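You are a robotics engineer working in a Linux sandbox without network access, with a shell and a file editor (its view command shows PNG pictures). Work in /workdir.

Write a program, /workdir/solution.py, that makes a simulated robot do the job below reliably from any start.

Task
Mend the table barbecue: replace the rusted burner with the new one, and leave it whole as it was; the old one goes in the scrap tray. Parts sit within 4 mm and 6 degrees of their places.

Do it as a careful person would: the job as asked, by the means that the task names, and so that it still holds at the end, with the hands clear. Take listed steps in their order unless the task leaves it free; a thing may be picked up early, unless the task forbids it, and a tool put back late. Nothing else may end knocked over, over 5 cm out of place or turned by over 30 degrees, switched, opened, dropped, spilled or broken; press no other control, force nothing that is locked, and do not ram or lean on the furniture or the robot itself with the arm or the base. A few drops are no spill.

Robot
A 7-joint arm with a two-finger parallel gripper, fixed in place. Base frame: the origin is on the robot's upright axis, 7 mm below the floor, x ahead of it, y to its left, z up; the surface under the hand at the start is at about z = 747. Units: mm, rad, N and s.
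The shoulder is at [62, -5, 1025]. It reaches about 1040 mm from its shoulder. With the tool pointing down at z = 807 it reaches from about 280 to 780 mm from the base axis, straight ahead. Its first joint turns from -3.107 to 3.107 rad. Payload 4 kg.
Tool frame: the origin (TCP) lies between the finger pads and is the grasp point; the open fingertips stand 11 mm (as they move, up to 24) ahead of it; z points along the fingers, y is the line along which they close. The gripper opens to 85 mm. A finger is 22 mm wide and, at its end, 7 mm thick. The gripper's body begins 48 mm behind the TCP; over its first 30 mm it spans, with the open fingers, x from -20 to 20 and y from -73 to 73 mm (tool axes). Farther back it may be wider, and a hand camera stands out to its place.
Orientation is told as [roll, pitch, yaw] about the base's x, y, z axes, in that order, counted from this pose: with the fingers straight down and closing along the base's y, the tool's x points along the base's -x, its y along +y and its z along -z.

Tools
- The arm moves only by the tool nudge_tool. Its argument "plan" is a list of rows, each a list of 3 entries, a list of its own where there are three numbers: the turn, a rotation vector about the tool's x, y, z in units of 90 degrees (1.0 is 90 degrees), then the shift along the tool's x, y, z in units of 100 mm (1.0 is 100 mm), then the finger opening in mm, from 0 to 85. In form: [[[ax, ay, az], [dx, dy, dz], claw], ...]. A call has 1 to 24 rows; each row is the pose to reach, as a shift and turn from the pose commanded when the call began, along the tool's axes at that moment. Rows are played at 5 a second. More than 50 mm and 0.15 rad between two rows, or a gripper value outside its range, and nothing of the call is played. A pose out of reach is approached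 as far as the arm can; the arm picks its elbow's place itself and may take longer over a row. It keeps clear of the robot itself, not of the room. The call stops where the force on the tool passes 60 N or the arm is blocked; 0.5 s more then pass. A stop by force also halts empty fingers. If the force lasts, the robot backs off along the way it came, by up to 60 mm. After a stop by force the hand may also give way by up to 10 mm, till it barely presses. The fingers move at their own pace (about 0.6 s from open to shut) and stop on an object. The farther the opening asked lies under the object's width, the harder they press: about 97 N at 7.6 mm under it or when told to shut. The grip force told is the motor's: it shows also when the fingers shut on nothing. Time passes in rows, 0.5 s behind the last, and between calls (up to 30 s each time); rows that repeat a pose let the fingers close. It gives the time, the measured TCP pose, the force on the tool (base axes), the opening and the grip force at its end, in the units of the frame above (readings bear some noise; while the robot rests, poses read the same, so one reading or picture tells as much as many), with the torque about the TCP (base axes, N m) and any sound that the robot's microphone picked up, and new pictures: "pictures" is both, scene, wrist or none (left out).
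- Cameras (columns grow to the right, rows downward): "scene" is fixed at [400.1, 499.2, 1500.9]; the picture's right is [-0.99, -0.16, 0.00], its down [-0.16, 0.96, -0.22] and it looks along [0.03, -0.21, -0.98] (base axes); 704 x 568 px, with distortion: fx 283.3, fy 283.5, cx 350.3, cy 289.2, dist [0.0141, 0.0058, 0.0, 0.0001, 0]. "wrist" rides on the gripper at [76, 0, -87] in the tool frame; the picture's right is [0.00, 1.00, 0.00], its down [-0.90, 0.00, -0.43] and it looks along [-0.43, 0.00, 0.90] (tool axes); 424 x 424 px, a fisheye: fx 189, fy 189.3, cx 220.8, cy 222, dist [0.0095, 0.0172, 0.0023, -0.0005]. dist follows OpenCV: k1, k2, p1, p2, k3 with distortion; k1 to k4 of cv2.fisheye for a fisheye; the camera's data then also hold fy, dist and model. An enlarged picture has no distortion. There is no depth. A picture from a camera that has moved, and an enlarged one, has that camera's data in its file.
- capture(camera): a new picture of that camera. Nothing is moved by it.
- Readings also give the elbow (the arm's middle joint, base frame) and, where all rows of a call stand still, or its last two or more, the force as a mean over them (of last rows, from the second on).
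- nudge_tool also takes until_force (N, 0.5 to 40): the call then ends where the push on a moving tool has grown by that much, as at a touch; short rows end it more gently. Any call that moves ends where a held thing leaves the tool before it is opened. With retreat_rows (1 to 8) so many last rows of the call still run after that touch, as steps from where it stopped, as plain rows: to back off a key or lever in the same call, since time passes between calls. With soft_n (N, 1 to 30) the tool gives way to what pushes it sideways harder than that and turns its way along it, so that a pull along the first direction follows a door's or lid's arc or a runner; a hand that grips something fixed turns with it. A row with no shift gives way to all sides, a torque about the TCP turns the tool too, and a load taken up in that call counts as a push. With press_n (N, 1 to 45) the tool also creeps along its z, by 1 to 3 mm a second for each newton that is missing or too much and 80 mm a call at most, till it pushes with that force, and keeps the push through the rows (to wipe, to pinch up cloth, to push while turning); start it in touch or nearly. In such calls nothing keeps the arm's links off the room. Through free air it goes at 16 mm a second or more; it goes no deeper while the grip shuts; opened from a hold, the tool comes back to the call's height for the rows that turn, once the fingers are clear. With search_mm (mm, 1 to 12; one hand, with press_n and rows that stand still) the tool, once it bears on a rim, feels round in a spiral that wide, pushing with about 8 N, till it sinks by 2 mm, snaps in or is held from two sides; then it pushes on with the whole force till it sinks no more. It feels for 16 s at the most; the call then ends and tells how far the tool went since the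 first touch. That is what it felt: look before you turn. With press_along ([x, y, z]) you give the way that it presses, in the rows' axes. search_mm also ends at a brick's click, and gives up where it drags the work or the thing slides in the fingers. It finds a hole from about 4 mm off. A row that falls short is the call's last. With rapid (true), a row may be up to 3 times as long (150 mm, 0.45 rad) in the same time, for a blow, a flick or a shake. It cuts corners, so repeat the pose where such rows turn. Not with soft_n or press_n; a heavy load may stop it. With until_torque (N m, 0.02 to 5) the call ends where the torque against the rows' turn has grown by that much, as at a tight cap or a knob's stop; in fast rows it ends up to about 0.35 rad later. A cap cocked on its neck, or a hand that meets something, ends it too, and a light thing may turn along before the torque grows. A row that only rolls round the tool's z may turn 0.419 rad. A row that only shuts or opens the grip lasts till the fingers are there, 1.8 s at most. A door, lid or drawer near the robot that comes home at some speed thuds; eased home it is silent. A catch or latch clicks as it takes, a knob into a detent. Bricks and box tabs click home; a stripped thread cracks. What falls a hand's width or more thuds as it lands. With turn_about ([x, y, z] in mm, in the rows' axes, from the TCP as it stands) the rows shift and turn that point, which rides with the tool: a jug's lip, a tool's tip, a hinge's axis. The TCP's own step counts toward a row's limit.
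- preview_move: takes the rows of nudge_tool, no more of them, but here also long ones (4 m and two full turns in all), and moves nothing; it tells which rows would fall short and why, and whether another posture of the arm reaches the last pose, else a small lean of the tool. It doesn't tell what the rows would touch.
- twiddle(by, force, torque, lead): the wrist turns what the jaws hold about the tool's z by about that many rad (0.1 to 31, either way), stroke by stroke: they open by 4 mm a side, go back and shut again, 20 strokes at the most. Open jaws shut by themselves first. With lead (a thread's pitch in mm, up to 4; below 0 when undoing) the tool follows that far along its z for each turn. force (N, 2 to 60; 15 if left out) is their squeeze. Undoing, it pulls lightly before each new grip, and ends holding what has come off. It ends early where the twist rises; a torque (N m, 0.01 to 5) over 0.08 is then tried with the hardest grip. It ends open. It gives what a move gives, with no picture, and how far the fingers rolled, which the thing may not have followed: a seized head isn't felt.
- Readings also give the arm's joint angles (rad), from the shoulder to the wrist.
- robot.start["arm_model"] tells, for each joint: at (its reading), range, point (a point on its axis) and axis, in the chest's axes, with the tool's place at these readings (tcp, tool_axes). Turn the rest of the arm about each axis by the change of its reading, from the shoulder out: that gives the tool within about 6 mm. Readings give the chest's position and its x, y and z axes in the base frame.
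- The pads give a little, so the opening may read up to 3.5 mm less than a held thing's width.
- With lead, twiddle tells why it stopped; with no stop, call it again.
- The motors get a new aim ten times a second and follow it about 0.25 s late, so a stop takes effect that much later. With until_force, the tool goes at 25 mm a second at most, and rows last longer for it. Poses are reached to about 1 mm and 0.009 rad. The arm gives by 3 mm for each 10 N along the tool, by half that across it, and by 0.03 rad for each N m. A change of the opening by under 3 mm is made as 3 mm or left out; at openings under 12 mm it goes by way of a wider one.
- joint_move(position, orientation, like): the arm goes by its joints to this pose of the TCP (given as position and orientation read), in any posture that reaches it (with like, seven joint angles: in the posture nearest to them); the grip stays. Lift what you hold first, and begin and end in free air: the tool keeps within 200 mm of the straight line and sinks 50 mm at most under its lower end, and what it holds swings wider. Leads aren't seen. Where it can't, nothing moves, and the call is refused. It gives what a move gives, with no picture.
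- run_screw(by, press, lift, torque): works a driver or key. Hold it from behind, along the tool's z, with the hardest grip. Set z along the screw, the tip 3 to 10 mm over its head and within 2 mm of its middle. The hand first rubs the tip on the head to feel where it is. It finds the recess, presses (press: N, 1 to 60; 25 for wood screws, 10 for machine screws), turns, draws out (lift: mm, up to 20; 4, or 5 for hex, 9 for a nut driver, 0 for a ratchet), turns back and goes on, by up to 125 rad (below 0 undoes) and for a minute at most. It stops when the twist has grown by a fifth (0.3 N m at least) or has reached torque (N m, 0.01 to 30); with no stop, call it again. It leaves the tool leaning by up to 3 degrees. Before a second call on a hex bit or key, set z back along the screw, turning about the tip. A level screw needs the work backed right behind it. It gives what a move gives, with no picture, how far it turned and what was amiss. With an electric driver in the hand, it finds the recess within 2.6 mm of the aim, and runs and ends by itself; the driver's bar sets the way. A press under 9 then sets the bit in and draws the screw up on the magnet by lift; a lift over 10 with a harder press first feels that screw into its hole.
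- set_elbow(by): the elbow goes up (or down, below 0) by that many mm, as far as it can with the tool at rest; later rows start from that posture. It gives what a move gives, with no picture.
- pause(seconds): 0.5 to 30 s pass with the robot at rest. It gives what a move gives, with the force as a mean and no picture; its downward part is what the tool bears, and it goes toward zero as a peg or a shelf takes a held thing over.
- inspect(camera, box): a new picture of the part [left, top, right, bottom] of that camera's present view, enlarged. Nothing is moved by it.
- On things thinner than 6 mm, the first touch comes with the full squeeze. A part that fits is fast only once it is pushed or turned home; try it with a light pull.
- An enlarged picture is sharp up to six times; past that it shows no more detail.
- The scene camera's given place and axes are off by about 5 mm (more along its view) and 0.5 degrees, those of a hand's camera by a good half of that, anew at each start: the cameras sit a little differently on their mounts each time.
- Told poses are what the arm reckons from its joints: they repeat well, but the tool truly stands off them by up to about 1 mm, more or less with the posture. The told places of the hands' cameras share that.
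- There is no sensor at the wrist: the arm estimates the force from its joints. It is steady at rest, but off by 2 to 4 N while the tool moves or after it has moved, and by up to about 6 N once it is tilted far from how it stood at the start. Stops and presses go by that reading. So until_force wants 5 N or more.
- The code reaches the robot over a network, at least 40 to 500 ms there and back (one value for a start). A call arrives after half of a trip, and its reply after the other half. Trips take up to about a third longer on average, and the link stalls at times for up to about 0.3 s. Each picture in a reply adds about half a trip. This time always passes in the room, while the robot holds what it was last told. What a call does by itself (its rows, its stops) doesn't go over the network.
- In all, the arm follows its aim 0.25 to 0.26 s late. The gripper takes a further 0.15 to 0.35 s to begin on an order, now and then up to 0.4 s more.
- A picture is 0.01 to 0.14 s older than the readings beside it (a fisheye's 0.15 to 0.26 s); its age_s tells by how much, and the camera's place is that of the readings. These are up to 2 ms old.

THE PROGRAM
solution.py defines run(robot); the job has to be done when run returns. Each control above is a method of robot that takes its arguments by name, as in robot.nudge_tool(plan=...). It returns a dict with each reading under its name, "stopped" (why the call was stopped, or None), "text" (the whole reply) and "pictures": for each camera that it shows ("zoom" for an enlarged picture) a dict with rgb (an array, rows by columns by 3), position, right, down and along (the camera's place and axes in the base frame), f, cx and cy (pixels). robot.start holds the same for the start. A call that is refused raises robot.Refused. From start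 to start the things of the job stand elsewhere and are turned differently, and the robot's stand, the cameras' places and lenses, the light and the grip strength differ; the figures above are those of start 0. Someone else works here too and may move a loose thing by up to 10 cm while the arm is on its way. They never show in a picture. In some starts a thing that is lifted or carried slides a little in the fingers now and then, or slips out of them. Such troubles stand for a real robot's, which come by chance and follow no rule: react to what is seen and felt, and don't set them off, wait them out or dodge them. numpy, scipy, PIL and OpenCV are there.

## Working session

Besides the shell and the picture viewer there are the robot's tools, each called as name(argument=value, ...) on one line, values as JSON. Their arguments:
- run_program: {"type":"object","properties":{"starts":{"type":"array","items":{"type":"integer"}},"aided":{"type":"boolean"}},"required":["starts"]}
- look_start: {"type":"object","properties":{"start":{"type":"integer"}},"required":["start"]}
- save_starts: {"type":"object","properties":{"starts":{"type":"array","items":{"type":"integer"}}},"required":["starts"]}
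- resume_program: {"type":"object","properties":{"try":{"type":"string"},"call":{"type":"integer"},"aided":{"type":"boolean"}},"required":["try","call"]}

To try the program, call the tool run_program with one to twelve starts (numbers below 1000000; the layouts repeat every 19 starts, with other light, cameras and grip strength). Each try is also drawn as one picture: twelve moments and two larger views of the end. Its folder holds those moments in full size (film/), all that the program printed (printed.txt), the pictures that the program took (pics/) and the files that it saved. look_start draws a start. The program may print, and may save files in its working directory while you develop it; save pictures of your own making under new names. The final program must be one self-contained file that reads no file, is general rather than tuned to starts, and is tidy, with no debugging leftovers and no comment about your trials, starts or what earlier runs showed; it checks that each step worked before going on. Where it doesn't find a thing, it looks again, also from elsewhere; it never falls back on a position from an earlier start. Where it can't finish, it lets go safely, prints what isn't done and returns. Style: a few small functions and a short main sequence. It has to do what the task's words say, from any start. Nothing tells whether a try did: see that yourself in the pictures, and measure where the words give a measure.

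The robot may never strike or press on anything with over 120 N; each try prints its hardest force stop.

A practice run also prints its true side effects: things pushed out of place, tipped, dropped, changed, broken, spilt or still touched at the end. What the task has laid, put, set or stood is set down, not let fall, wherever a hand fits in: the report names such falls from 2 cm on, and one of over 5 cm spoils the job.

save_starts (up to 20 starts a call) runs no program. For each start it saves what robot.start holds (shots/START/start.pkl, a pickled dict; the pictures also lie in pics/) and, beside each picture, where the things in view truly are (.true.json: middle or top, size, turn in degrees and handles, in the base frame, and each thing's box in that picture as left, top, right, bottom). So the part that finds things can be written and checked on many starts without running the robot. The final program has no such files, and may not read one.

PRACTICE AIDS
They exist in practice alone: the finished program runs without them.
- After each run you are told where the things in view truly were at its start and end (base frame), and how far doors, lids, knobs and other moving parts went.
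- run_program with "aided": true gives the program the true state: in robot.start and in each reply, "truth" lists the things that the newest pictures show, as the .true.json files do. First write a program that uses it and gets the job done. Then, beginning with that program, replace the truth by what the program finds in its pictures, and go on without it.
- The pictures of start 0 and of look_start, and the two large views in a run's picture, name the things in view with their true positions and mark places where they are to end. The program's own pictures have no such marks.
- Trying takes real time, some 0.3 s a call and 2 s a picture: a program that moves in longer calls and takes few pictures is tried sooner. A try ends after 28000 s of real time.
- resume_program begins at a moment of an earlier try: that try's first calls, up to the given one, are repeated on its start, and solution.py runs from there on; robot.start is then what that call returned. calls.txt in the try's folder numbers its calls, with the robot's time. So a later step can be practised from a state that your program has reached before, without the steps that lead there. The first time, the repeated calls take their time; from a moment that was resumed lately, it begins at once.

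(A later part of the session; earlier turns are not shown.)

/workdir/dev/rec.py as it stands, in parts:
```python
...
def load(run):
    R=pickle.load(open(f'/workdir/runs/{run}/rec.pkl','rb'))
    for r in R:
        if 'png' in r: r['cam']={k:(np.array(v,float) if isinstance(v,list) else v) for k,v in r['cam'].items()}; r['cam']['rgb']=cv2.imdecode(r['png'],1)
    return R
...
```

```bash
cd /workdir && cat dev/P.py dev/t2.py dev/aided2.py
```

```text
import sys,time,pickle,json; sys.path.insert(0,'/workdir/dev')
for f in ('a_base','b_vision'): exec(open(f'/workdir/src/{f}.py').read())
from rec import load,mont
np.set_printoptions(linewidth=200,suppress=True,precision=2)
RUNS='018_start0 018_start2 019_start5 019_start7 020_start1 020_start3 020_start4 020_start6 020_start8 020_start9 020_start11 020_start12 021_start13'.split()
def diff(A,B):
    D=inv(A)@B; s=norm(D[:3,0]); return np.r_[D[:3,3]*norm(A[:3,0]),np.degrees(Rotation.from_matrix(D[:3,:3]/s).as_rotvec()),100*(s-1)]
def draw(part,view,T,col=(0,255,0),im=None,k=1):
    im=cv2.resize(np.uint8(np.clip(view.rgb,0,255)),None,fx=k,fy=k,interpolation=cv2.INTER_CUBIC) if im is None else im
    p=part.probes; P=p[:,:3]@T[:3,:3].T+T[:3,3]; D=p[:,3:6]@T[:3,:3].T; n=np.cross(P-view.frame[:3,3],D); n/=norm(n,axis=1)[:,None]; P=P+n*p[:,6:7]*norm(T[:3,0])
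    for u,v,w in zip(*view.project(P),p[:,7]): cv2.circle(im,(int(((u+.5)*k-.5)*16),int(((v+.5)*k-.5)*16)),14,col if w>0 else (255,0,255),-1,cv2.LINE_AA,4)
    return im
GT={n:G@np.diag([1.0017]*3+[1]) for n,G in pickle.load(open('/workdir/dev/gt.pkl','rb')).items()}
def gt(run): return GT[int(run.split('start')[1])%19]
def whiteof(cam,G):
    v=View(cam); P=np.random.default_rng(0).uniform(-1,1,(500,3))*[150,100,0]@G[:3,:3].T+G[:3,3]; u,w=v.project(P); return v.rgb[w.astype(int),u.astype(int)].mean(0)
from P import *
for tags,touch in ((('overview','side','see grate'),0),(('overview','side','see grate'),1),(('overview','cal1','cal2','see grate'),1),(('overview','cal0','cal1','cal2','side','see grate'),0),(('overview','cal0','cal1','cal2','side','see grate'),1)):
    E=[];CAL={}
    for run in RUNS+['021_start2','021_start6']:
        R=load(run); G=gt(run); white=whiteof(R[0]['cam'],G); rs=[r for r in [[r for r in R if r['tag']==t][:1] for t in tags] for r in r]
        mk=lambda M:[View(r['cam'],white,M,r['opening'],pose(r['at'],r['axes'])) for r in rs]
        M=find_mount(mk(np.eye(4))); V=mk(M)
        T,q=locate(RIM,V,G@offsets(np.array([[8,-6,5,0,0,.03,.03]]))[0],[20,20,20,0,0,.08,.1],4000)
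        if touch: T[2,3]=G[2,3]
        T,N=fit_rim(V,T,[10,10,0 if touch else 10,.05,.05],.004); M=M@N; V=mk(M)
        if touch and len(tags)==3: print(run.ljust(12),diff(G,T)[[0,1,2,5,6]],'mount',diff(np.eye(4),M)[:6],round(q,2),np.array([rate(RIM,v,T[None],2)[0] for v in V]))
        CAL[run]=(white,T,M); E.append(diff(G,T))
    print(tags,touch,np.mean(E,0),np.std(E,0))
    pickle.dump(CAL,open('/workdir/dev/cal.pkl','wb'))
import numpy as np, cv2
from scipy.spatial.transform import Rotation as Rot
DOWN=np.diag([-1.,1,-1]); UP=np.array([0,0,1.]); AXIS=np.array([60.,0,0])
def turn(v): return Rot.from_rotvec(v).as_matrix()
def wrap(a): return (a+np.pi)%(2*np.pi)-np.pi
def bearing(p): return np.arctan2(p[1],p[0]-60)
def tips(w): return np.sqrt(57.15**2-(w/2-6)**2)-33
def hand(heading,lean=(0,0,0)): return turn(lean)@turn([0,0,heading+np.pi])@DOWN
LOG=open('log.txt','w')
def say(*a,both=False):
    print(*a,file=LOG,flush=True)
    if both: print(*a)
class Slip(Exception): pass
class Arm:
    def __init__(s,robot):
        s.robot=robot; s.read(robot.start); s.p=s.at.copy(); s.R=s.axes.copy(); s.claw=85.
        s.lean=np.zeros(3); h=np.arctan2(s.R[1,0],s.R[0,0]); j=robot.start['joint angles'][6]+bearing(s.p); s.heading=j+wrap(h-j)
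    def read(s,r):
        s.last=r; s.at=np.array(r['position'],float); s.axes=Rot.from_euler('xyz',r['orientation']).as_matrix()@DOWN
    def move(s,p=None,heading=None,lean=None,claw=None,step=40,**kw):
        p=s.p.copy() if p is None else np.array(p,float)
        if heading is None: heading=s.heading
        elif abs(wrap(heading-s.heading))>.5: heading=bearing(p)+wrap(heading-bearing(p))
        else: heading=s.heading+wrap(heading-s.heading)
        lean=s.lean if lean is None else np.array(lean,float)
        if claw is not None: s.claw=float(claw)
        a=np.r_[s.p,s.heading,s.lean]; b=np.r_[p,heading,lean]
        n=int(max(np.linalg.norm((b-a)[:3])/step,np.linalg.norm((b-a)[3:])/.12))+1
        way=np.linspace(a,b,n+1)
        for i in range(0,n,24):
            part=way[i+1:i+25]
            rows=[[list(Rot.from_matrix(s.R.T@hand(w[3],w[4:])).as_rotvec()/(np.pi/2)),list(s.R.T@(w[:3]-s.p)/100),s.claw] for w in part]
            s.read(s.robot.nudge_tool(plan=rows,pictures='none',**kw))
            w=part[-1]
            if s.last['stopped']:
                d=(b-a)[:3]; k=np.clip((s.at-a[:3])@d/(d@d+1e-9),0,1); w=a+k*(b-a)
            s.p,s.heading,s.lean=w[:3].copy(),w[3],w[4:].copy(); s.R=hand(w[3],w[4:])
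            if np.linalg.norm(s.last['contact_force'])<4.5:
                s.p+=.4*(s.at-s.p); s.R=s.R@turn(.3*Rot.from_matrix(s.R.T@s.axes).as_rotvec())
            if s.last['stopped']:
                if 'changed by as much' not in s.last['stopped']: say('STOP',s.last['t'],s.last['stopped'][:70],both=True)
                if 'left the tool' in s.last['stopped'] and s.claw<20: raise Slip()
                return False
        return True
    def wiggle(s,force,along,n,about):
        rows=[[[0,0,x/(np.pi/2)],[0,0,0],s.claw] for x in ([.2,-.2]*n+[0,0])]
        s.read(s.robot.nudge_tool(plan=rows,pictures='none',press_n=force,press_along=[0,0,along],turn_about=list(about)))
        s.p[2]=s.at[2]
        if s.last['stopped']: say('wiggle',s.last['stopped'][:90],both=True)
    def grip(s,w):
        s.move(claw=w); return s.last['opening']

import pickle
def project(c,P):
    d=np.asarray(P,float)-c['position']; x,y,z=d@c['right'],d@c['down'],d@c['along']
    r=np.hypot(x,y)+1e-9; t=np.arctan2(r,z); k=c['dist']; td=t*(1+k[0]*t**2+k[1]*t**4)
    return np.array([c['cx']+c['f']*x/r*td,c['cy']+c['f']*y/r*td])
def run(robot):
    REC=[]
    try: job(robot,REC)
    finally: pickle.dump(REC,open('rec.pkl','wb'))
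def job(robot,REC):
    a=Arm(robot)
    T=robot.start['truth']; g=[np.array(t['centre']) for t in T if t['name']=='wire grate']; G=[t for t in T if t['name']=='wire grate'][0]
    s=G['size'][1]/261; c=(g[0]+g[1])/2; d=g[1]-g[0]; yaw=np.arctan2(d[1],d[0]); yaw=np.radians(G['yaw'])+wrap(2*(yaw-np.radians(G['yaw'])))/4
    TB=c+[0,0,15.6*s]; RB=turn([0,0,yaw]); h=yaw+np.pi/2
    B=lambda x,y,z,dz=0:TB+RB@[x,y,z]*s+[0,0,dz]
    loc=lambda p:(RB.T@(np.array(p)-TB)/s)
    cam={}
    def shot(tag,P=None,half=45):
        if P is None: r=robot.capture(camera='wrist'); c=r['pictures']['wrist']; cam.update(c)
        else:
            u,v=np.clip(project(cam,P),half,424-half); r=robot.inspect(camera='wrist',box=[int(u-half),int(v-half),int(u+half),int(v+half)]); c=r['pictures']['zoom']
        REC.append(dict(tag=tag,truth=r.get('truth'),at=a.at,axes=a.axes,opening=a.last['opening'],TB=TB,yaw=yaw,s=s,cam={k:c[k] for k in c if k!='rgb'},png=cv2.imencode('.png',c['rgb'])[1]))
        return r['truth']
    def near(name,p,tag):
        ts=[t for t in shot(tag) if t['name']==name]
        return min(ts,key=lambda t:np.linalg.norm(t['centre']-p)) if ts else None
    def log(tag,name=None):
        l=a.last; x=''; t=None
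        if name:
            t=near(name,a.at,tag)
            if t: x=f"inhand {(a.axes.T@(t['centre']-a.at)).round(0)} tilt {t['tilt']} yaw {round(np.degrees(wrap(np.radians(t['yaw'])-yaw)))} B {loc(t['centre']).round(0)}"
        say(tag,l['t'],loc(a.at).round(0),'F',(RB.T@l['contact_force']).round(0),'M',(RB.T@l['moment']).round(1),'o',l['opening'],'S' if l['stopped'] else '',x)
        return t
    def take(p,hd,w,tag,name,lean=(0,0,0)):
        z=hand(hd,lean)[:,2]
        a.move(p-z*35,hd,lean,claw=w); a.move(p,step=8,until_force=10); log('at '+tag); a.grip(0); log('took '+tag,name)
    def put(p,w,tag,name,gap=18,back=0):
        z=a.R[:,2]
        a.move(p-z*gap,step=15,until_force=12); t=log('over '+tag,name)
        if t and name!='burner pin':
            off=t['centre']-a.at-back*a.axes[:,0]; off[2]=0
            if 2.5<np.linalg.norm(off)<30: say('SLID',tag,off.round(0),t['tilt'],both=True); p=p-off; a.move(p-z*gap)
        a.move(p+z*.5,step=4,until_force=7); log('put '+tag); a.grip(w); a.move(a.p-z*45,step=15); log('left '+tag,name)
    def carry(p,z,hd=None,lean=None):
        if a.p[2]<z: a.move([*a.p[:2],z],step=20)
        a.move([*p[:2],z],hd,lean,step=30)
    def view(P,hd,lean,dist):
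        R=hand(hd,lean); p=P-R@[-.25,0,.97]*dist-R@[76,0,-87]
        while np.linalg.norm(p-R[:,2]*310-[60,0,1025])>705: p[:2]+=(AXIS-p)[:2]*.01
        a.move(p,hd,lean)
    zg=tips(29)-8; zt=tips(56*s)-8; zb=24-8
    carry(B(0,0,0),max(a.p[2],TB[2]+170),h)
    view(B(0,0,0),h,[0,0,0],270); shot('overview')
    for i,(dh,ln,x) in enumerate([(0,(.4,0,0),20),(1.3,(.1,.4,0),20),(-1.3,(.1,-.4,0),20)]):
        view(B(x,0,0),h+dh,RB@ln,225); shot('cal%d'%i); say('cal',loc(a.at).round(0),(a.at-a.p).round(1),a.last['joint angles'])
    carry(B(280,0,0),B(0,0,110)[2],h,[0,0,0]); shot('side')
    def fetch(name,guess,w,dz,tag,high,back=0,h=h):
        for k in range(3):
            carry(guess-back*hand(h)[:,0],B(0,0,high)[2],h if k==0 else None,[0,0,0]); t=log('see '+tag,name)
            ts=[t for t in REC[-1]['truth'] if t['name']==name and np.linalg.norm(loc(t['centre'])-[-90,0,-16 if 'grate' in name else -35])>7]
            t=min(ts,key=lambda t:np.linalg.norm(t['centre']-guess)); c=np.array(t['centre'])
            if np.linalg.norm((c-guess)[:2])<15: break
            say('MOVED',tag,loc(c).round(0),t['tilt'],both=True); guess=c
        th=np.radians(t['yaw']+90); th=h+wrap(2*(th-h))/2
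        take(c+UP*dz-back*hand(th)[:,0],th,w,tag,name)
        if a.last['opening']<5: raise Slip()
    def retry(f,name):
        for k in range(3):
            try: return f(k)
            except Slip:
                robot.pause(seconds=1); t=log('slipped',name); a.grip(40); a.move(a.p+UP*20); say('SLIP',f.__name__,loc(a.at).round(0),t and (loc(t['centre']).round(0),t['tilt'],round(np.degrees(wrap(np.radians(t['yaw'])-yaw)))),both=True)
    def grate_off(k): fetch('wire grate',B(90,0,-16),40*s,zg+4.2*s,'grate',55); carry(B(-88,0,0),B(0,0,50)[2],h); put(B(-88,0,1.6,zg),40*s,'grate','wire grate')
    def tent_off(k): fetch('flame tent',B(90,0,-35),70*s,zt-11*s,'tent',55,58*s); carry(B(-200,0,0),B(0,0,45)[2],h-np.pi/2); put(B(-200,0,4.1,zt),70*s,'tent','flame tent',back=58*s)
    hp=h; tip=np.array([4,0,32+18*s]); pp=B(90,96,-84); opts=[]
    for sy in(-1,):
        out=RB@[1,sy,0]/2**.5; lean=np.cross(UP,out)*np.radians(7); hd=h; R=hand(hd,lean)
        p=B(173.3,127.9*sy,-13.9)-R@tip; opts.append((abs(np.linalg.norm(p-R[:,2]*310-[60,0,1025])-480),p,hd,lean,out))
    _,pk,hd,lean,out=min(opts,key=lambda o:o[0])
    def pin_off(k):
        if k: return
        carry(B(90,92,0),B(0,0,65)[2],hp); a.move(B(90,30,10),claw=23); t=log('see pin','burner pin'); shot('see pin z',B(90,96,-55),35)
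        a.move(B(90,92,10)); take(pp-hand(hp)@tip,hp,23,'pin','burner pin'); z0=a.at[2]
        for i in range(8):
            a.wiggle(12,-1,6,[4,0,0]); log('wiggle')
            if a.at[2]>z0+17: break
        say('pin wiggles',i+1,both=True)
        a.move(pp-hand(hp)@tip+UP*30,step=10); log('pulled','burner pin'); shot('pulled z',a.at+a.axes@[4,0,35],35); say(a.last['joint angles'])
        carry(pk-out*3,B(0,0,80)[2],hd,lean); a.move(pk-out*2+UP*22); log('over pin','burner pin'); shot('over pin z',a.at+a.axes@[4,0,40],35); a.move(pk-out*2+UP*4,step=5); log('pin low'); a.move(pk+out*2+UP*4,step=2); log('pin out'); a.move(pk+out*2-UP*2.5,step=2); log('pin down'); a.move(a.at); log('relaxed'); pk[:]=a.at; a.grip(23); a.move(a.p-a.R[:,2]*45,step=15); t=log('left pin','burner pin'); say('parked',t['tilt'],both=True)
        if t['tilt']>40: return
        shot('left pin z',pk+a.axes@[4,0,28],30); say(a.last['joint angles']); return True
    def old_out(k):
        fetch('rusted burner',B(90,-8,-68),36,zb,'old',85)
        if k==0: a.move(B(90,12,-68.3,zb),step=4,until_force=20); log('slid'); a.move(B(90,12,-50,zb),step=6,until_force=10); a.move(B(90,1,-36,zb),step=6,until_force=10); log('free','rusted burner')
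        elif loc(a.at)[0]<180: a.move(a.p+UP*15,step=6,until_force=10); a.move(B(90,1,-36,zb),h,step=6,until_force=10); log('free','rusted burner')
        carry(B(200,0,0),B(0,0,55)[2]); carry(B(330,0,0),B(0,0,55)[2])
        for k in range(2):
            t=near('scrap tray',a.at,'tray'); th=np.radians(t['yaw']+90); th=h+wrap(2*(th-h))/2; p=np.array([*t['centre'][:2],t['foot_top_z'][0]+4+9.5*s+zb]); say('tray',loc(t['centre']).round(0),t['yaw'])
            carry(p,a.p[2],th)
        put(p,36,'old','rusted burner',45)
    def new_in(k):
        carry(B(280,0,0),B(0,0,70)[2],h)
        for k in range(7):
            ts=[t for t in shot('see new') if t['name']=='burner' and np.linalg.norm(loc(t['centre'])-[-90,-9,-69])>9]; t=ts[0]
            c=np.array(t['centre']); say('new',loc(c).round(0),t['yaw'],t['tilt']); th=np.radians(t['yaw']+90)
            if np.linalg.norm((c-a.p)[:2])>35 or abs(wrap(th-a.heading))>.1: carry(c,B(0,0,70)[2],th); continue
            gap=(loc(c)[0]-182.3)*s
            if gap>68.5 or gap<0: break
            ax=np.array([np.cos(th),np.sin(th),0]); c=c+ax*(40 if ax@RB[:,0]>0 else -80); gap2=(loc(c)[0]-182.3)*s
            ax*=np.sign(ax@RB[:,1]); phi=max(0,np.arctan2(65,92)-np.arcsin((gap2-2.5)/np.hypot(65,92))); lean=ax*phi; r=9.5*s; w=2*r+5; e=min(7,(r-(w/2+7)*np.sin(phi))/np.cos(phi))
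            z=hand(th,lean)[:,2]; p=c-z*(tips(w)-e); say('drag',round(gap),round(gap2),round(np.degrees(phi)),round(e,1),both=True)
            a.move(p-z*170,th,lean,claw=w); a.move(p-z*35,step=20,until_force=12); log('over drag','burner'); a.move(p+z*3,step=4,until_force=6); log('at drag'); a.move(a.p-z*.7); a.grip(2*r-2.5); log('took drag','burner')
            a.move(a.p+RB[:,0]*(73-gap),step=10,until_force=15); log('dragged','burner'); a.grip(w+2); a.move(a.p-z*40); a.move(a.p+UP*30); a.move([*a.p[:2],B(0,0,70)[2]],None,[0,0,0])
        else: return
        a.move(c+UP*(zb+60),th,claw=30,step=20,until_force=12); log('low new','burner')
        take(c+UP*(zb+.5),th,30,'new','burner'); say(a.last['joint angles'])
        if a.last['opening']<5: raise Slip()
        carry(a.p,B(0,0,55)[2]); carry(B(90,0,0),B(0,0,55)[2],h); t=log('above new','burner'); off=t['centre']-a.at; off[2]=0
        if np.linalg.norm(off)>30: off*=0
        a.move(B(90,0,-36,zb)-off,step=15,until_force=10); log('in')
        a.move(B(90,11,-50,zb)-off,step=6,until_force=10); a.move(B(90,11,-68.6,zb)-off,step=4,until_force=7); log('down','burner')
        a.move(B(90,-8.6,-68.4,zb)-off,step=4,until_force=12); log('on','burner'); a.grip(36); a.move(a.p+UP*45,step=15); log('left new','burner'); shot('left new z',B(90,96,-66),30)
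    def pin_in(k):
        if k: return
        carry(pk-hand(hd,lean)[:,2]*45,B(0,0,85)[2]); a.move(pk-hand(hd,lean)[:,2]*45,hd,lean,claw=26); t=log('see pin2','burner pin'); say('still',t['tilt'],both=True); shot('see pin2 z',pk+a.axes@[4,0,28],30); take(pk,hd,26,'pin2','burner pin',lean)
        a.move(a.p-a.R[:,2]*30,step=10); carry(pp-hand(hp)@tip,B(0,0,65)[2],hp,[0,0,0]); log('high','burner pin'); shot('high z',a.at+a.axes@[4,0,35],35); a.move(pp-hand(hp)@tip+UP*30,step=15); t=log('above','burner pin'); shot('above z',a.at+a.axes@[4,0,35],35)
        p=pp-hand(hp)@tip
        if t and np.linalg.norm(t['centre']-a.at)<50: p[:2]+=(pp-t['centre'])[:2]*.7
        for n,(dx,dy) in enumerate(((0,0),(0,1.5),(0,-1.5),(1.5,0),(-1.5,0))):
            q=p+RB@[dx,dy,0]; a.move(q+UP*21); a.move(q+UP*8,step=2,until_force=7); log('probe')
            if a.at[2]<q[2]+15: break
        for i in range(5):
            z0=a.at[2]; a.wiggle(18,1,6,[4,0,0]); log('wiggle')
            if a.at[2]>z0-.3: break
        say('probes',n+1,'wiggles',i+1,both=True)
        log('pinned','burner pin'); a.move(a.at); a.grip(23); a.move(a.p+UP*45,step=15); a.move(B(90,30,20)); log('left pin2','burner pin'); shot('left pin2 z',B(90,96,-55),35)
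    def tent_in(k): fetch('flame tent',B(-142,0,15),70*s,zt-11*s,'tent2',75,58*s,h-np.pi/2); carry(B(90,-58,0),B(0,0,45)[2],h); put(B(90,-58,-46.3,zt),70*s,'tent2','flame tent',back=58*s)
    def grate_in(k): fetch('wire grate',B(-88,0,-3),40*s,zg+4.2*s,'grate2',60); carry(B(90,0,0),B(0,0,50)[2],h); put(B(90,0,-11.4,zg),40*s,'grate2','wire grate')
    retry(grate_off,'wire grate'); retry(tent_off,'flame tent'); ok=retry(pin_off,'burner pin'); retry(old_out,'rusted burner'); retry(new_in,'burner')
    if ok: retry(pin_in,'burner pin')
    retry(tent_in,'flame tent'); retry(grate_in,'wire grate')
    a.move(B(160,-30,170))
    print('END',*[f"{t['name'].split()[-1]}{loc(t['centre']).round(0).astype(int)}{t['tilt']}" for t in shot('end') if 'size' in t and 'centre' in t and loc(t['centre'])[0]>-40 and t['name']!='leaflet'])
```

```bash
cd /workdir && cat dev/aided3.py dev/rec.py
```

```text
import numpy as np, cv2
from scipy.spatial.transform import Rotation as Rot
DOWN=np.diag([-1.,1,-1]); UP=np.array([0,0,1.]); AXIS=np.array([60.,0,0])
def turn(v): return Rot.from_rotvec(v).as_matrix()
def wrap(a): return (a+np.pi)%(2*np.pi)-np.pi
def bearing(p): return np.arctan2(p[1],p[0]-60)
def tips(w): return np.sqrt(57.15**2-(w/2-6)**2)-33
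def hand(heading,lean=(0,0,0)): return turn(lean)@turn([0,0,heading+np.pi])@DOWN
LOG=open('log.txt','w')
def say(*a,both=False):
    print(*a,file=LOG,flush=True)
    if both: print(*a)
class Slip(Exception): pass
class Arm:
    def __init__(s,robot):
        s.robot=robot; s.read(robot.start); s.p=s.at.copy(); s.R=s.axes.copy(); s.claw=85.
        s.lean=np.zeros(3); h=np.arctan2(s.R[1,0],s.R[0,0]); j=robot.start['joint angles'][6]+bearing(s.p); s.heading=j+wrap(h-j)
    def read(s,r):
        s.last=r; s.at=np.array(r['position'],float); s.axes=Rot.from_euler('xyz',r['orientation']).as_matrix()@DOWN
    def move(s,p=None,heading=None,lean=None,claw=None,step=40,**kw):
        p=s.p.copy() if p is None else np.array(p,float)
        if heading is None: heading=s.heading
        elif abs(wrap(heading-s.heading))>.5: heading=bearing(p)+wrap(heading-bearing(p))
        else: heading=s.heading+wrap(heading-s.heading)
        lean=s.lean if lean is None else np.array(lean,float)
        if claw is not None: s.claw=float(claw)
        a=np.r_[s.p,s.heading,s.lean]; b=np.r_[p,heading,lean]
        n=int(max(np.linalg.norm((b-a)[:3])/step,np.linalg.norm((b-a)[3:])/.12))+1
        way=np.linspace(a,b,n+1)
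        for i in range(0,n,24):
            part=way[i+1:i+25]
            rows=[[list(Rot.from_matrix(s.R.T@hand(w[3],w[4:])).as_rotvec()/(np.pi/2)),list(s.R.T@(w[:3]-s.p)/100),s.claw] for w in part]
            s.read(s.robot.nudge_tool(plan=rows,pictures='none',**kw))
            w=part[-1]
            if s.last['stopped']:
                d=(b-a)[:3]; k=np.clip((s.at-a[:3])@d/(d@d+1e-9),0,1); w=a+k*(b-a)
            s.p,s.heading,s.lean=w[:3].copy(),w[3],w[4:].copy(); s.R=hand(w[3],w[4:])
            if np.linalg.norm(s.last['contact_force'])<4.5:
                e=s.at-s.p; f=Rot.from_matrix(s.R.T@s.axes).as_rotvec()
                if np.linalg.norm(e)>3 or np.linalg.norm(f)>.03: say('OFF',s.last['t'],e.round(1),f.round(2),s.last['joint angles'],s.last['text'][:150],both=True)
                s.p+=e*(1 if np.linalg.norm(e)>1.5 else .4); s.R=s.R@turn(f*(1 if np.linalg.norm(f)>.02 else .3))
            if s.last['stopped']:
                if 'changed by as much' not in s.last['stopped']: say('STOP',s.last['t'],s.last['stopped'][:70],both=True)
                if 'left the tool' in s.last['stopped'] and s.claw<20: raise Slip()
                return False
        return True
    def wiggle(s,force,along,n,about):
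        ax=s.R.T@UP
        rows=[[list(ax*x/(np.pi/2)),[0,0,0],s.claw] for x in ([.13,0,-.13,0]*5+[0,0])]
        s.read(s.robot.nudge_tool(plan=rows,pictures='none',press_n=force,press_along=list(-ax*along),turn_about=list(about)))
        s.p[2]=s.at[2]
        if s.last['stopped']: say('wiggle',s.last['stopped'][:90],both=True)
    def grip(s,w):
        s.move(claw=w); return s.last['opening']

import pickle
def project(c,P):
    d=np.asarray(P,float)-c['position']; x,y,z=d@c['right'],d@c['down'],d@c['along']
    r=np.hypot(x,y)+1e-9; t=np.arctan2(r,z); k=c['dist']; td=t*(1+k[0]*t**2+k[1]*t**4)
    return np.array([c['cx']+c['f']*x/r*td,c['cy']+c['f']*y/r*td])
def run(robot):
    REC=[]
    try: job(robot,REC)
    finally: pickle.dump(REC,open('rec.pkl','wb'))
def job(robot,REC):
    a=Arm(robot)
    T=robot.start['truth']; g=[np.array(t['centre']) for t in T if t['name']=='wire grate']; G=[t for t in T if t['name']=='wire grate'][0]
    s=G['size'][1]/261; c=(g[0]+g[1])/2; d=g[1]-g[0]; yaw=np.arctan2(d[1],d[0]); yaw=np.radians(G['yaw'])+wrap(2*(yaw-np.radians(G['yaw'])))/4
    TB=c+[0,0,15.6*s]; RB=turn([0,0,yaw]); h=yaw+np.pi/2
    B=lambda x,y,z,dz=0:TB+RB@[x,y,z]*s+[0,0,dz]
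    loc=lambda p:(RB.T@(np.array(p)-TB)/s)
    cam={}
    def shot(tag,P=None,half=45):
        if P is None: r=robot.capture(camera='wrist'); c=r['pictures']['wrist']; cam.update(c)
        else:
            u,v=np.clip(project(cam,P),half,424-half); r=robot.inspect(camera='wrist',box=[int(u-half),int(v-half),int(u+half),int(v+half)]); c=r['pictures']['zoom']
        REC.append(dict(tag=tag,truth=r.get('truth'),at=a.at,axes=a.axes,opening=a.last['opening'],TB=TB,yaw=yaw,s=s,cam={k:c[k] for k in c if k!='rgb'},png=cv2.imencode('.png',c['rgb'])[1]))
        return r['truth']
    def near(name,p,tag):
        ts=[t for t in shot(tag) if t['name']==name]
        return min(ts,key=lambda t:np.linalg.norm(t['centre']-p)) if ts else None
    def log(tag,name=None):
        l=a.last; x=''; t=None
        if name:
            t=near(name,a.at,tag)
            if t: x=f"inhand {(a.axes.T@(t['centre']-a.at)).round(0)} tilt {t['tilt']} yaw {round(np.degrees(wrap(np.radians(t['yaw'])-yaw)))} B {loc(t['centre']).round(0)}"
        say(tag,l['t'],loc(a.at).round(0),'F',(RB.T@l['contact_force']).round(0),'M',(RB.T@l['moment']).round(1),'o',l['opening'],'S' if l['stopped'] else '',x)
        return t
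    def take(p,hd,w,tag,name,lean=(0,0,0)):
        z=hand(hd,lean)[:,2]
        a.move(p-z*35,hd,lean,claw=w); a.move(p,step=8,until_force=10); log('at '+tag); a.grip(0); log('took '+tag,name)
    def put(p,w,tag,name,gap=18,back=0):
        z=a.R[:,2]
        a.move(p-z*gap,step=15,until_force=12); t=log('over '+tag,name)
        if t and name!='burner pin':
            off=t['centre']-a.at-back*a.axes[:,0]; off[2]=0
            if 2.5<np.linalg.norm(off)<30: say('SLID',tag,off.round(0),t['tilt'],both=True); p=p-off; a.move(p-z*gap)
        a.move(p+z*.5,step=4,until_force=7); log('put '+tag); a.grip(w); a.move(a.p-z*45,step=15); log('left '+tag,name)
    def carry(p,z,hd=None,lean=None):
        if a.p[2]<z: a.move([*a.p[:2],z],step=20)
        a.move([*p[:2],z],hd,lean,step=30)
    def view(P,hd,lean,dist):
        R=hand(hd,lean); p=P-R@[-.25,0,.97]*dist-R@[76,0,-87]
        while np.linalg.norm(p-R[:,2]*310-[60,0,1025])>705: p[:2]+=(AXIS-p)[:2]*.01
        a.move(p,hd,lean)
    zg=tips(29)-8; zt=tips(56*s)-8; zb=24-8
    carry(B(0,0,0),max(a.p[2],TB[2]+170),h)
    view(B(0,0,0),h,[0,0,0],270); shot('overview')
    for i,(dh,ln,x) in enumerate([(0,(.4,0,0),20),(1.3,(.1,.4,0),20),(-1.3,(.1,-.4,0),20)]):
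        view(B(x,0,0),h+dh,RB@ln,225); shot('cal%d'%i); say('cal',loc(a.at).round(0),(a.at-a.p).round(1),a.last['joint angles'])
    carry(B(280,0,0),B(0,0,110)[2],h,[0,0,0]); shot('side')
    def fetch(name,guess,w,dz,tag,high,back=0,h=h):
        for k in range(3):
            carry(guess-back*hand(h)[:,0],B(0,0,high)[2],h if k==0 else None,[0,0,0]); t=log('see '+tag,name)
            ts=[t for t in REC[-1]['truth'] if t['name']==name and np.linalg.norm(loc(t['centre'])-[-90,0,-16 if 'grate' in name else -35])>7]
            t=min(ts,key=lambda t:np.linalg.norm(t['centre']-guess)); c=np.array(t['centre'])
            if np.linalg.norm((c-guess)[:2])<15: break
            say('MOVED',tag,loc(c).round(0),t['tilt'],both=True); guess=c
        th=np.radians(t['yaw']+90); th=h+wrap(2*(th-h))/2
        take(c+UP*dz-back*hand(th)[:,0],th,w,tag,name)
        if a.last['opening']<5: raise Slip()
    def retry(f,name):
        for k in range(3):
            try: return f(k)
            except Slip:
                robot.pause(seconds=1); t=log('slipped',name); a.grip(40); a.move(a.p+UP*20); say('SLIP',f.__name__,loc(a.at).round(0),t and (loc(t['centre']).round(0),t['tilt'],round(np.degrees(wrap(np.radians(t['yaw'])-yaw)))),both=True)
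    def grate_off(k): fetch('wire grate',B(90,0,-16),40*s,zg+4.2*s,'grate',55); carry(B(-88,0,0),B(0,0,50)[2],h); put(B(-88,0,1.6,zg),40*s,'grate','wire grate')
    def tent_off(k): fetch('flame tent',B(90,0,-35),70*s,zt-11*s,'tent',55,58*s); carry(B(-200,0,0),B(0,0,45)[2],h-np.pi/2); put(B(-200,0,4.1,zt),70*s,'tent','flame tent',back=58*s)
    C=np.sqrt(.5); Ls=np.cross(UP,-RB[:,1])*np.pi/4; Rs=hand(h,Ls); G=np.array([11,0,tips(14)])-7.5*np.array([C,0,C]); seat=B(90,96,-48.5)
    tt=yaw-np.radians(70); Lt=np.cross(UP,[np.cos(tt),np.sin(tt),0])*np.pi/4; Rt=hand(tt,Lt); park=B(-182,0,-128.6,7.5)+RB@[-120,-70,0]
    J=lambda:(a.last['joint angles'],a.last['elbow'])
    def pin_off(k):
        if k: return
        carry(B(90,40,0),B(0,0,65)[2],h); p=seat-Rs@G
        a.move(p-Rs[:,2]*90,h,Ls,claw=24); log('see pin','burner pin'); say(*J()); take(p,h,24,'pin','burner pin',Ls); z0=a.at[2]
        for i in range(8):
            a.wiggle(12,-1,6,G); log('wiggle')
            if a.at[2]>z0+17: break
        say('pin wiggles',i+1,both=True)
        a.move(p+UP*30,step=10); log('pulled','burner pin'); shot('pulled z',a.at+a.axes@[-5,0,30],35)
        a.move(B(90,20,70)); a.move(B(-100,-120,70),h+2); say(*J()); p=park-Rt@G; a.move([*p[:2],B(0,0,70)[2]],tt,Lt); say(*J())
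        a.move(p+UP*15,until_force=12); log('over pin','burner pin'); say(*J(),both=True); a.move(p-UP*2,step=3,until_force=5); log('pin down'); a.move(a.p+UP*.5); a.grip(24); a.move(a.p+UP*30,step=10); log('left pin','burner pin'); a.move(a.p+UP*60-Rt[:,2]*30); robot.pause(seconds=10); log('left pin','burner pin')
        return True
    def pin_in(k):
        if k: return
        t=near('burner pin',a.at,'see pin2'); say(t,both=True); c=np.array(t['centre'],float); d=np.array([np.cos(tt),np.sin(tt),0]); c+=d*13*s; c[2]=park[2]-.5
        p=c-Rt@G; a.move(p+UP*15); a.move(p-UP*3,step=3,until_force=5); log('at pin2'); a.move(a.p+UP*(.7+(tips(14)-tips(24))*C)); a.grip(0); log('took pin2','burner pin')
        a.move([*a.p[:2],B(0,0,70)[2]]); a.move(B(-100,-120,70),h+2,Ls); a.move(B(90,20,70),h); p=seat-Rs@G; a.move(p+UP*30); t=log('above','burner pin'); shot('above z',a.at+a.axes@[-5,0,30],35)
        p[:2]+=(B(90,96,0)-t['centre'])[:2]*.7
        for n,(dx,dy) in enumerate(((0,0),(0,1.5),(0,-1.5),(1.5,0),(-1.5,0))):
            q=p+RB@[dx,dy,0]; a.move(q+UP*22); a.move(q+UP*8,step=2,until_force=7); log('probe')
            if a.at[2]<q[2]+15: break
        for i in range(5):
            z0=a.at[2]; a.wiggle(18,1,6,G); log('wiggle')
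            if a.at[2]>z0-.3: break
        say('probes',n+1,'wiggles',i+1,both=True)
        log('pinned','burner pin'); a.move(a.at); a.grip(24); a.move(a.p-Rs[:,2]*60,step=15); log('left pin2','burner pin'); a.move(B(90,30,60),h,[0,0,0])
    def old_out(k):
        fetch('rusted burner',B(90,-8,-68),36,zb,'old',85)
        if k==0: a.move(B(90,12,-68.3,zb),step=4,until_force=20); log('slid'); a.move(B(90,12,-50,zb),step=6,until_force=10); a.move(B(90,1,-36,zb),step=6,until_force=10); log('free','rusted burner')
        elif loc(a.at)[0]<180: a.move(a.p+UP*15,step=6,until_force=10); a.move(B(90,1,-36,zb),h,step=6,until_force=10); log('free','rusted burner')
        carry(B(200,0,0),B(0,0,55)[2]); carry(B(330,0,0),B(0,0,55)[2])
        for k in range(2):
            t=near('scrap tray',a.at,'tray'); th=np.radians(t['yaw']+90); th=h+wrap(2*(th-h))/2; p=np.array([*t['centre'][:2],t['foot_top_z'][0]+4+9.5*s+zb]); say('tray',loc(t['centre']).round(0),t['yaw'])
            carry(p,a.p[2],th)
        put(p,36,'old','rusted burner',45)
    def new_in(k):
        carry(B(280,0,0),B(0,0,70)[2],h)
        for k in range(7):
            ts=[t for t in shot('see new') if t['name']=='burner' and np.linalg.norm(loc(t['centre'])-[-90,-9,-69])>9]; t=ts[0]
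            c=np.array(t['centre']); say('new',loc(c).round(0),t['yaw'],t['tilt']); th=np.radians(t['yaw']+90)
            if np.linalg.norm((c-a.p)[:2])>35 or abs(wrap(th-a.heading))>.1: carry(c,B(0,0,70)[2],th); continue
            gap=(loc(c)[0]-182.3)*s
            if gap>68.5 or gap<0: break
            ax=np.array([np.cos(th),np.sin(th),0]); c=c+ax*(40 if ax@RB[:,0]>0 else -80); gap2=(loc(c)[0]-182.3)*s
            ax*=np.sign(ax@RB[:,1]); phi=max(0,np.arctan2(65,92)-np.arcsin((gap2-2.5)/np.hypot(65,92))); lean=ax*phi; r=9.5*s; w=2*r+5; e=min(7,(r-(w/2+7)*np.sin(phi))/np.cos(phi))
            z=hand(th,lean)[:,2]; p=c-z*(tips(w)-e); say('drag',round(gap),round(gap2),round(np.degrees(phi)),round(e,1),both=True)
            a.move(p-z*170,th,lean,claw=w); a.move(p-z*35,step=20,until_force=12); log('over drag','burner'); a.move(p+z*3,step=4,until_force=6); log('at drag'); a.move(a.p-z*.7); a.grip(2*r-2.5); log('took drag','burner')
            a.move(a.p+RB[:,0]*(73-gap),step=10,until_force=15); log('dragged','burner'); a.grip(w+2); a.move(a.p-z*40); a.move(a.p+UP*30); a.move([*a.p[:2],B(0,0,70)[2]],None,[0,0,0])
        else: return
        a.move(c+UP*(zb+60),th,claw=30,step=20,until_force=12); log('low new','burner')
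        take(c+UP*(zb+.5),th,30,'new','burner'); say(a.last['joint angles'])
        if a.last['opening']<5: raise Slip()
        carry(a.p,B(0,0,55)[2]); carry(B(90,0,0),B(0,0,55)[2],h); t=log('above new','burner'); off=t['centre']-a.at; off[2]=0
        if np.linalg.norm(off)>30: off*=0
        a.move(B(90,0,-36,zb)-off,step=15,until_force=10); log('in')
        a.move(B(90,11,-50,zb)-off,step=6,until_force=10); a.move(B(90,11,-68.6,zb)-off,step=4,until_force=7); log('down','burner')
        a.move(B(90,-8.6,-68.4,zb)-off,step=4,until_force=12); log('on','burner'); a.grip(36); a.move(a.p+UP*45,step=15); log('left new','burner'); shot('left new z',B(90,96,-66),30)
    def tent_in(k): fetch('flame tent',B(-142,0,15),70*s,zt-11*s,'tent2',75,58*s,h-np.pi/2); carry(B(90,-58,0),B(0,0,45)[2],h); put(B(90,-58,-46.3,zt),70*s,'tent2','flame tent',back=58*s)
    def grate_in(k): fetch('wire grate',B(-88,0,-3),40*s,zg+4.2*s,'grate2',60); carry(B(90,0,0),B(0,0,50)[2],h); put(B(90,0,-11.4,zg),40*s,'grate2','wire grate')
    retry(grate_off,'wire grate'); retry(tent_off,'flame tent'); ok=retry(pin_off,'burner pin')
    if ok: retry(pin_in,'burner pin')
    a.move(B(160,-30,170))
    print('END',*[f"{t['name'].split()[-1]}{loc(t['centre']).round(0).astype(int)}{t['tilt']}" for t in shot('end') if 'size' in t and 'centre' in t and loc(t['centre'])[0]>-40 and t['name']!='leaflet'])
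import pickle,numpy as np,cv2,sys
from PIL import Image,ImageDraw
def load(run):
    R=pickle.load(open(f'/workdir/runs/{run}/rec.pkl','rb'))
    for r in R:
        if 'png' in r: r['cam']={k:(np.array(v,float) if isinstance(v,list) else v) for k,v in r['cam'].items()}; r['cam']['rgb']=cv2.imdecode(r['png'],1)
    return R
def mont(ims,labels,cols=5,k=.9,out='/workdir/pics/a.png'):
    ims=[Image.fromarray(np.uint8(np.clip(i,0,255))) for i in ims]; ims=[i.resize((int(i.width*k),int(i.height*k)),Image.LANCZOS).convert('RGB') for i in ims]
    w=max(i.width for i in ims);h=max(i.height for i in ims); W=Image.new('RGB',(w*cols,h*((len(ims)+cols-1)//cols)))
    for j,(im,f) in enumerate(zip(ims,labels)):
        ImageDraw.Draw(im).text((2,2),str(f),fill=(255,255,0)); W.paste(im,(w*(j%cols),h*(j//cols)))
    W.save(out)
if __name__=='__main__':
    ims=[];L=[]
    for run in sys.argv[1].split(','):
        R=load(run)
        for i,r in enumerate(R):
            if 'png' in r and any(r['tag']==t or t==str(i) or (t[-1]=='*' and r['tag'].startswith(t[:-1])) for t in sys.argv[2].split(',')): ims.append(r['cam']['rgb']); L.append(f"{run} {i} {r['tag']}")
    mont(ims,L,int(sys.argv[3]) if len(sys.argv)>3 else 5,float(sys.argv[4]) if len(sys.argv)>4 else .9)
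```

```bash
cd /workdir && python3 dev/rec.py 020_start4 "*" 6 .7 && python3 -c "
import sys; sys.path.insert(0,'dev')
from rec import load
for i,r in enumerate(load('020_start4')): print(i,r['tag'],end='; ')
R=load('020_start4'); print(R[6]['truth'])
"
```

```text
0 overview; 1 cal0; 2 cal1; 3 cal2; 4 side; 5 see grate; 6 took grate; 7 over grate; 8 left grate; 9 see tent; 10 took tent; 11 over tent; 12 left tent; 13 see pin; 14 see pin z; 15 took pin; 16 pulled; 17 pulled z; 18 over pin; 19 over pin z; 20 left pin; 21 see old; 22 took old; 23 free; 24 tray; 25 tray; 26 over old; 27 left old; 28 see new; 29 see new; 30 low new; 31 took new; 32 above new; 33 down; 34 on; 35 left new; 36 left new z; 37 see tent2; 38 took tent2; 39 over tent2; 40 left tent2; 41 see grate2; 42 took grate2; 43 over grate2; 44 left grate2; 45 end; [{'name': 'burner', 'centre': [275.0, 560.0, 804.0], 'size': [25.0, 223.0, 18.0], 'yaw': -45.0, 'tilt': 0, 'foot_top_z': [795.0, 813.0]}, {'name': 'burner', 'centre': [550.0, 337.0, 755.0], 'size': [25.0, 223.0, 18.0], 'yaw': 136.0, 'tilt': 0, 'foot_top_z': [746.0, 765.0]}, {'name': 'flame tent', 'centre': [281.0, 566.0, 835.0], 'size': [54.0, 230.0, 21.0], 'yaw': -45.0, 'tilt': 0, 'foot_top_z': [825.0, 846.0]}, {'name': 'flame tent', 'centre': [401.0, 445.0, 835.0], 'size': [54.0, 230.0, 21.0], 'yaw': -45.0, 'tilt': 0, 'foot_top_z': [825.0, 846.0]}, {'name': 'wire grate', 'centre': [281.0, 566.0, 854.0], 'size': [164.0, 248.0, 12.0], 'yaw': -45.0, 'tilt': 0, 'foot_top_z': [848.0, 860.0]}, {'name': 'wire grate', 'centre': [401.0, 445.0, 854.0], 'size': [164.0, 248.0, 12.0], 'yaw': -45.0, 'tilt': 0, 'foot_top_z': [848.0, 860.0]}, {'name': 'scrap', 'top': [622.0, 216.0, 750.0], 'size': [107.0, 280.0], 'yaw': -26.0}, {'name': 'table barbecue', 'centre':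 [337.0, 501.0, 808.0], 'size': [347.0, 272.0, 123.0], 'yaw': -45.0, 'tilt': 0, 'foot_top_z': [746.0, 869.0]}, {'name': 'second barbecue dial', 'centre': [295.0, 339.0, 805.0], 'handles': [[294.0, 338.0, 805.0]], 'moves': 'turns', 'axis': [-0.71, -0.71, 0.0], 'pivot': [301.0, 345.0, 805.0], 'now': 0.0, 'shut_open': [0.0, 90.0]}, {'name': 'first barbecue dial', 'centre': [174.0, 459.0, 805.0], 'handles': [[173.0, 458.0, 805.0]], 'moves': 'turns', 'axis': [-0.71, -0.71, 0.0], 'pivot': [180.0, 465.0, 805.0], 'now': 0.0, 'shut_open': [0.0, 90.0]}, {'name': 'scrap tray', 'centre': [622.0, 216.0, 764.0], 'size': [113.0, 286.0, 34.0], 'yaw': -26.0, 'tilt': 0, 'foot_top_z': [746.0, 781.0]}, {'name': 'leaflet', 'centre': [779.0, 514.0, 882.0], 'size': [431.0, 198.0, 272.0], 'yaw': -45.0, 'tilt': 0, 'foot_top_z': [746.0, 1018.0]}]
```

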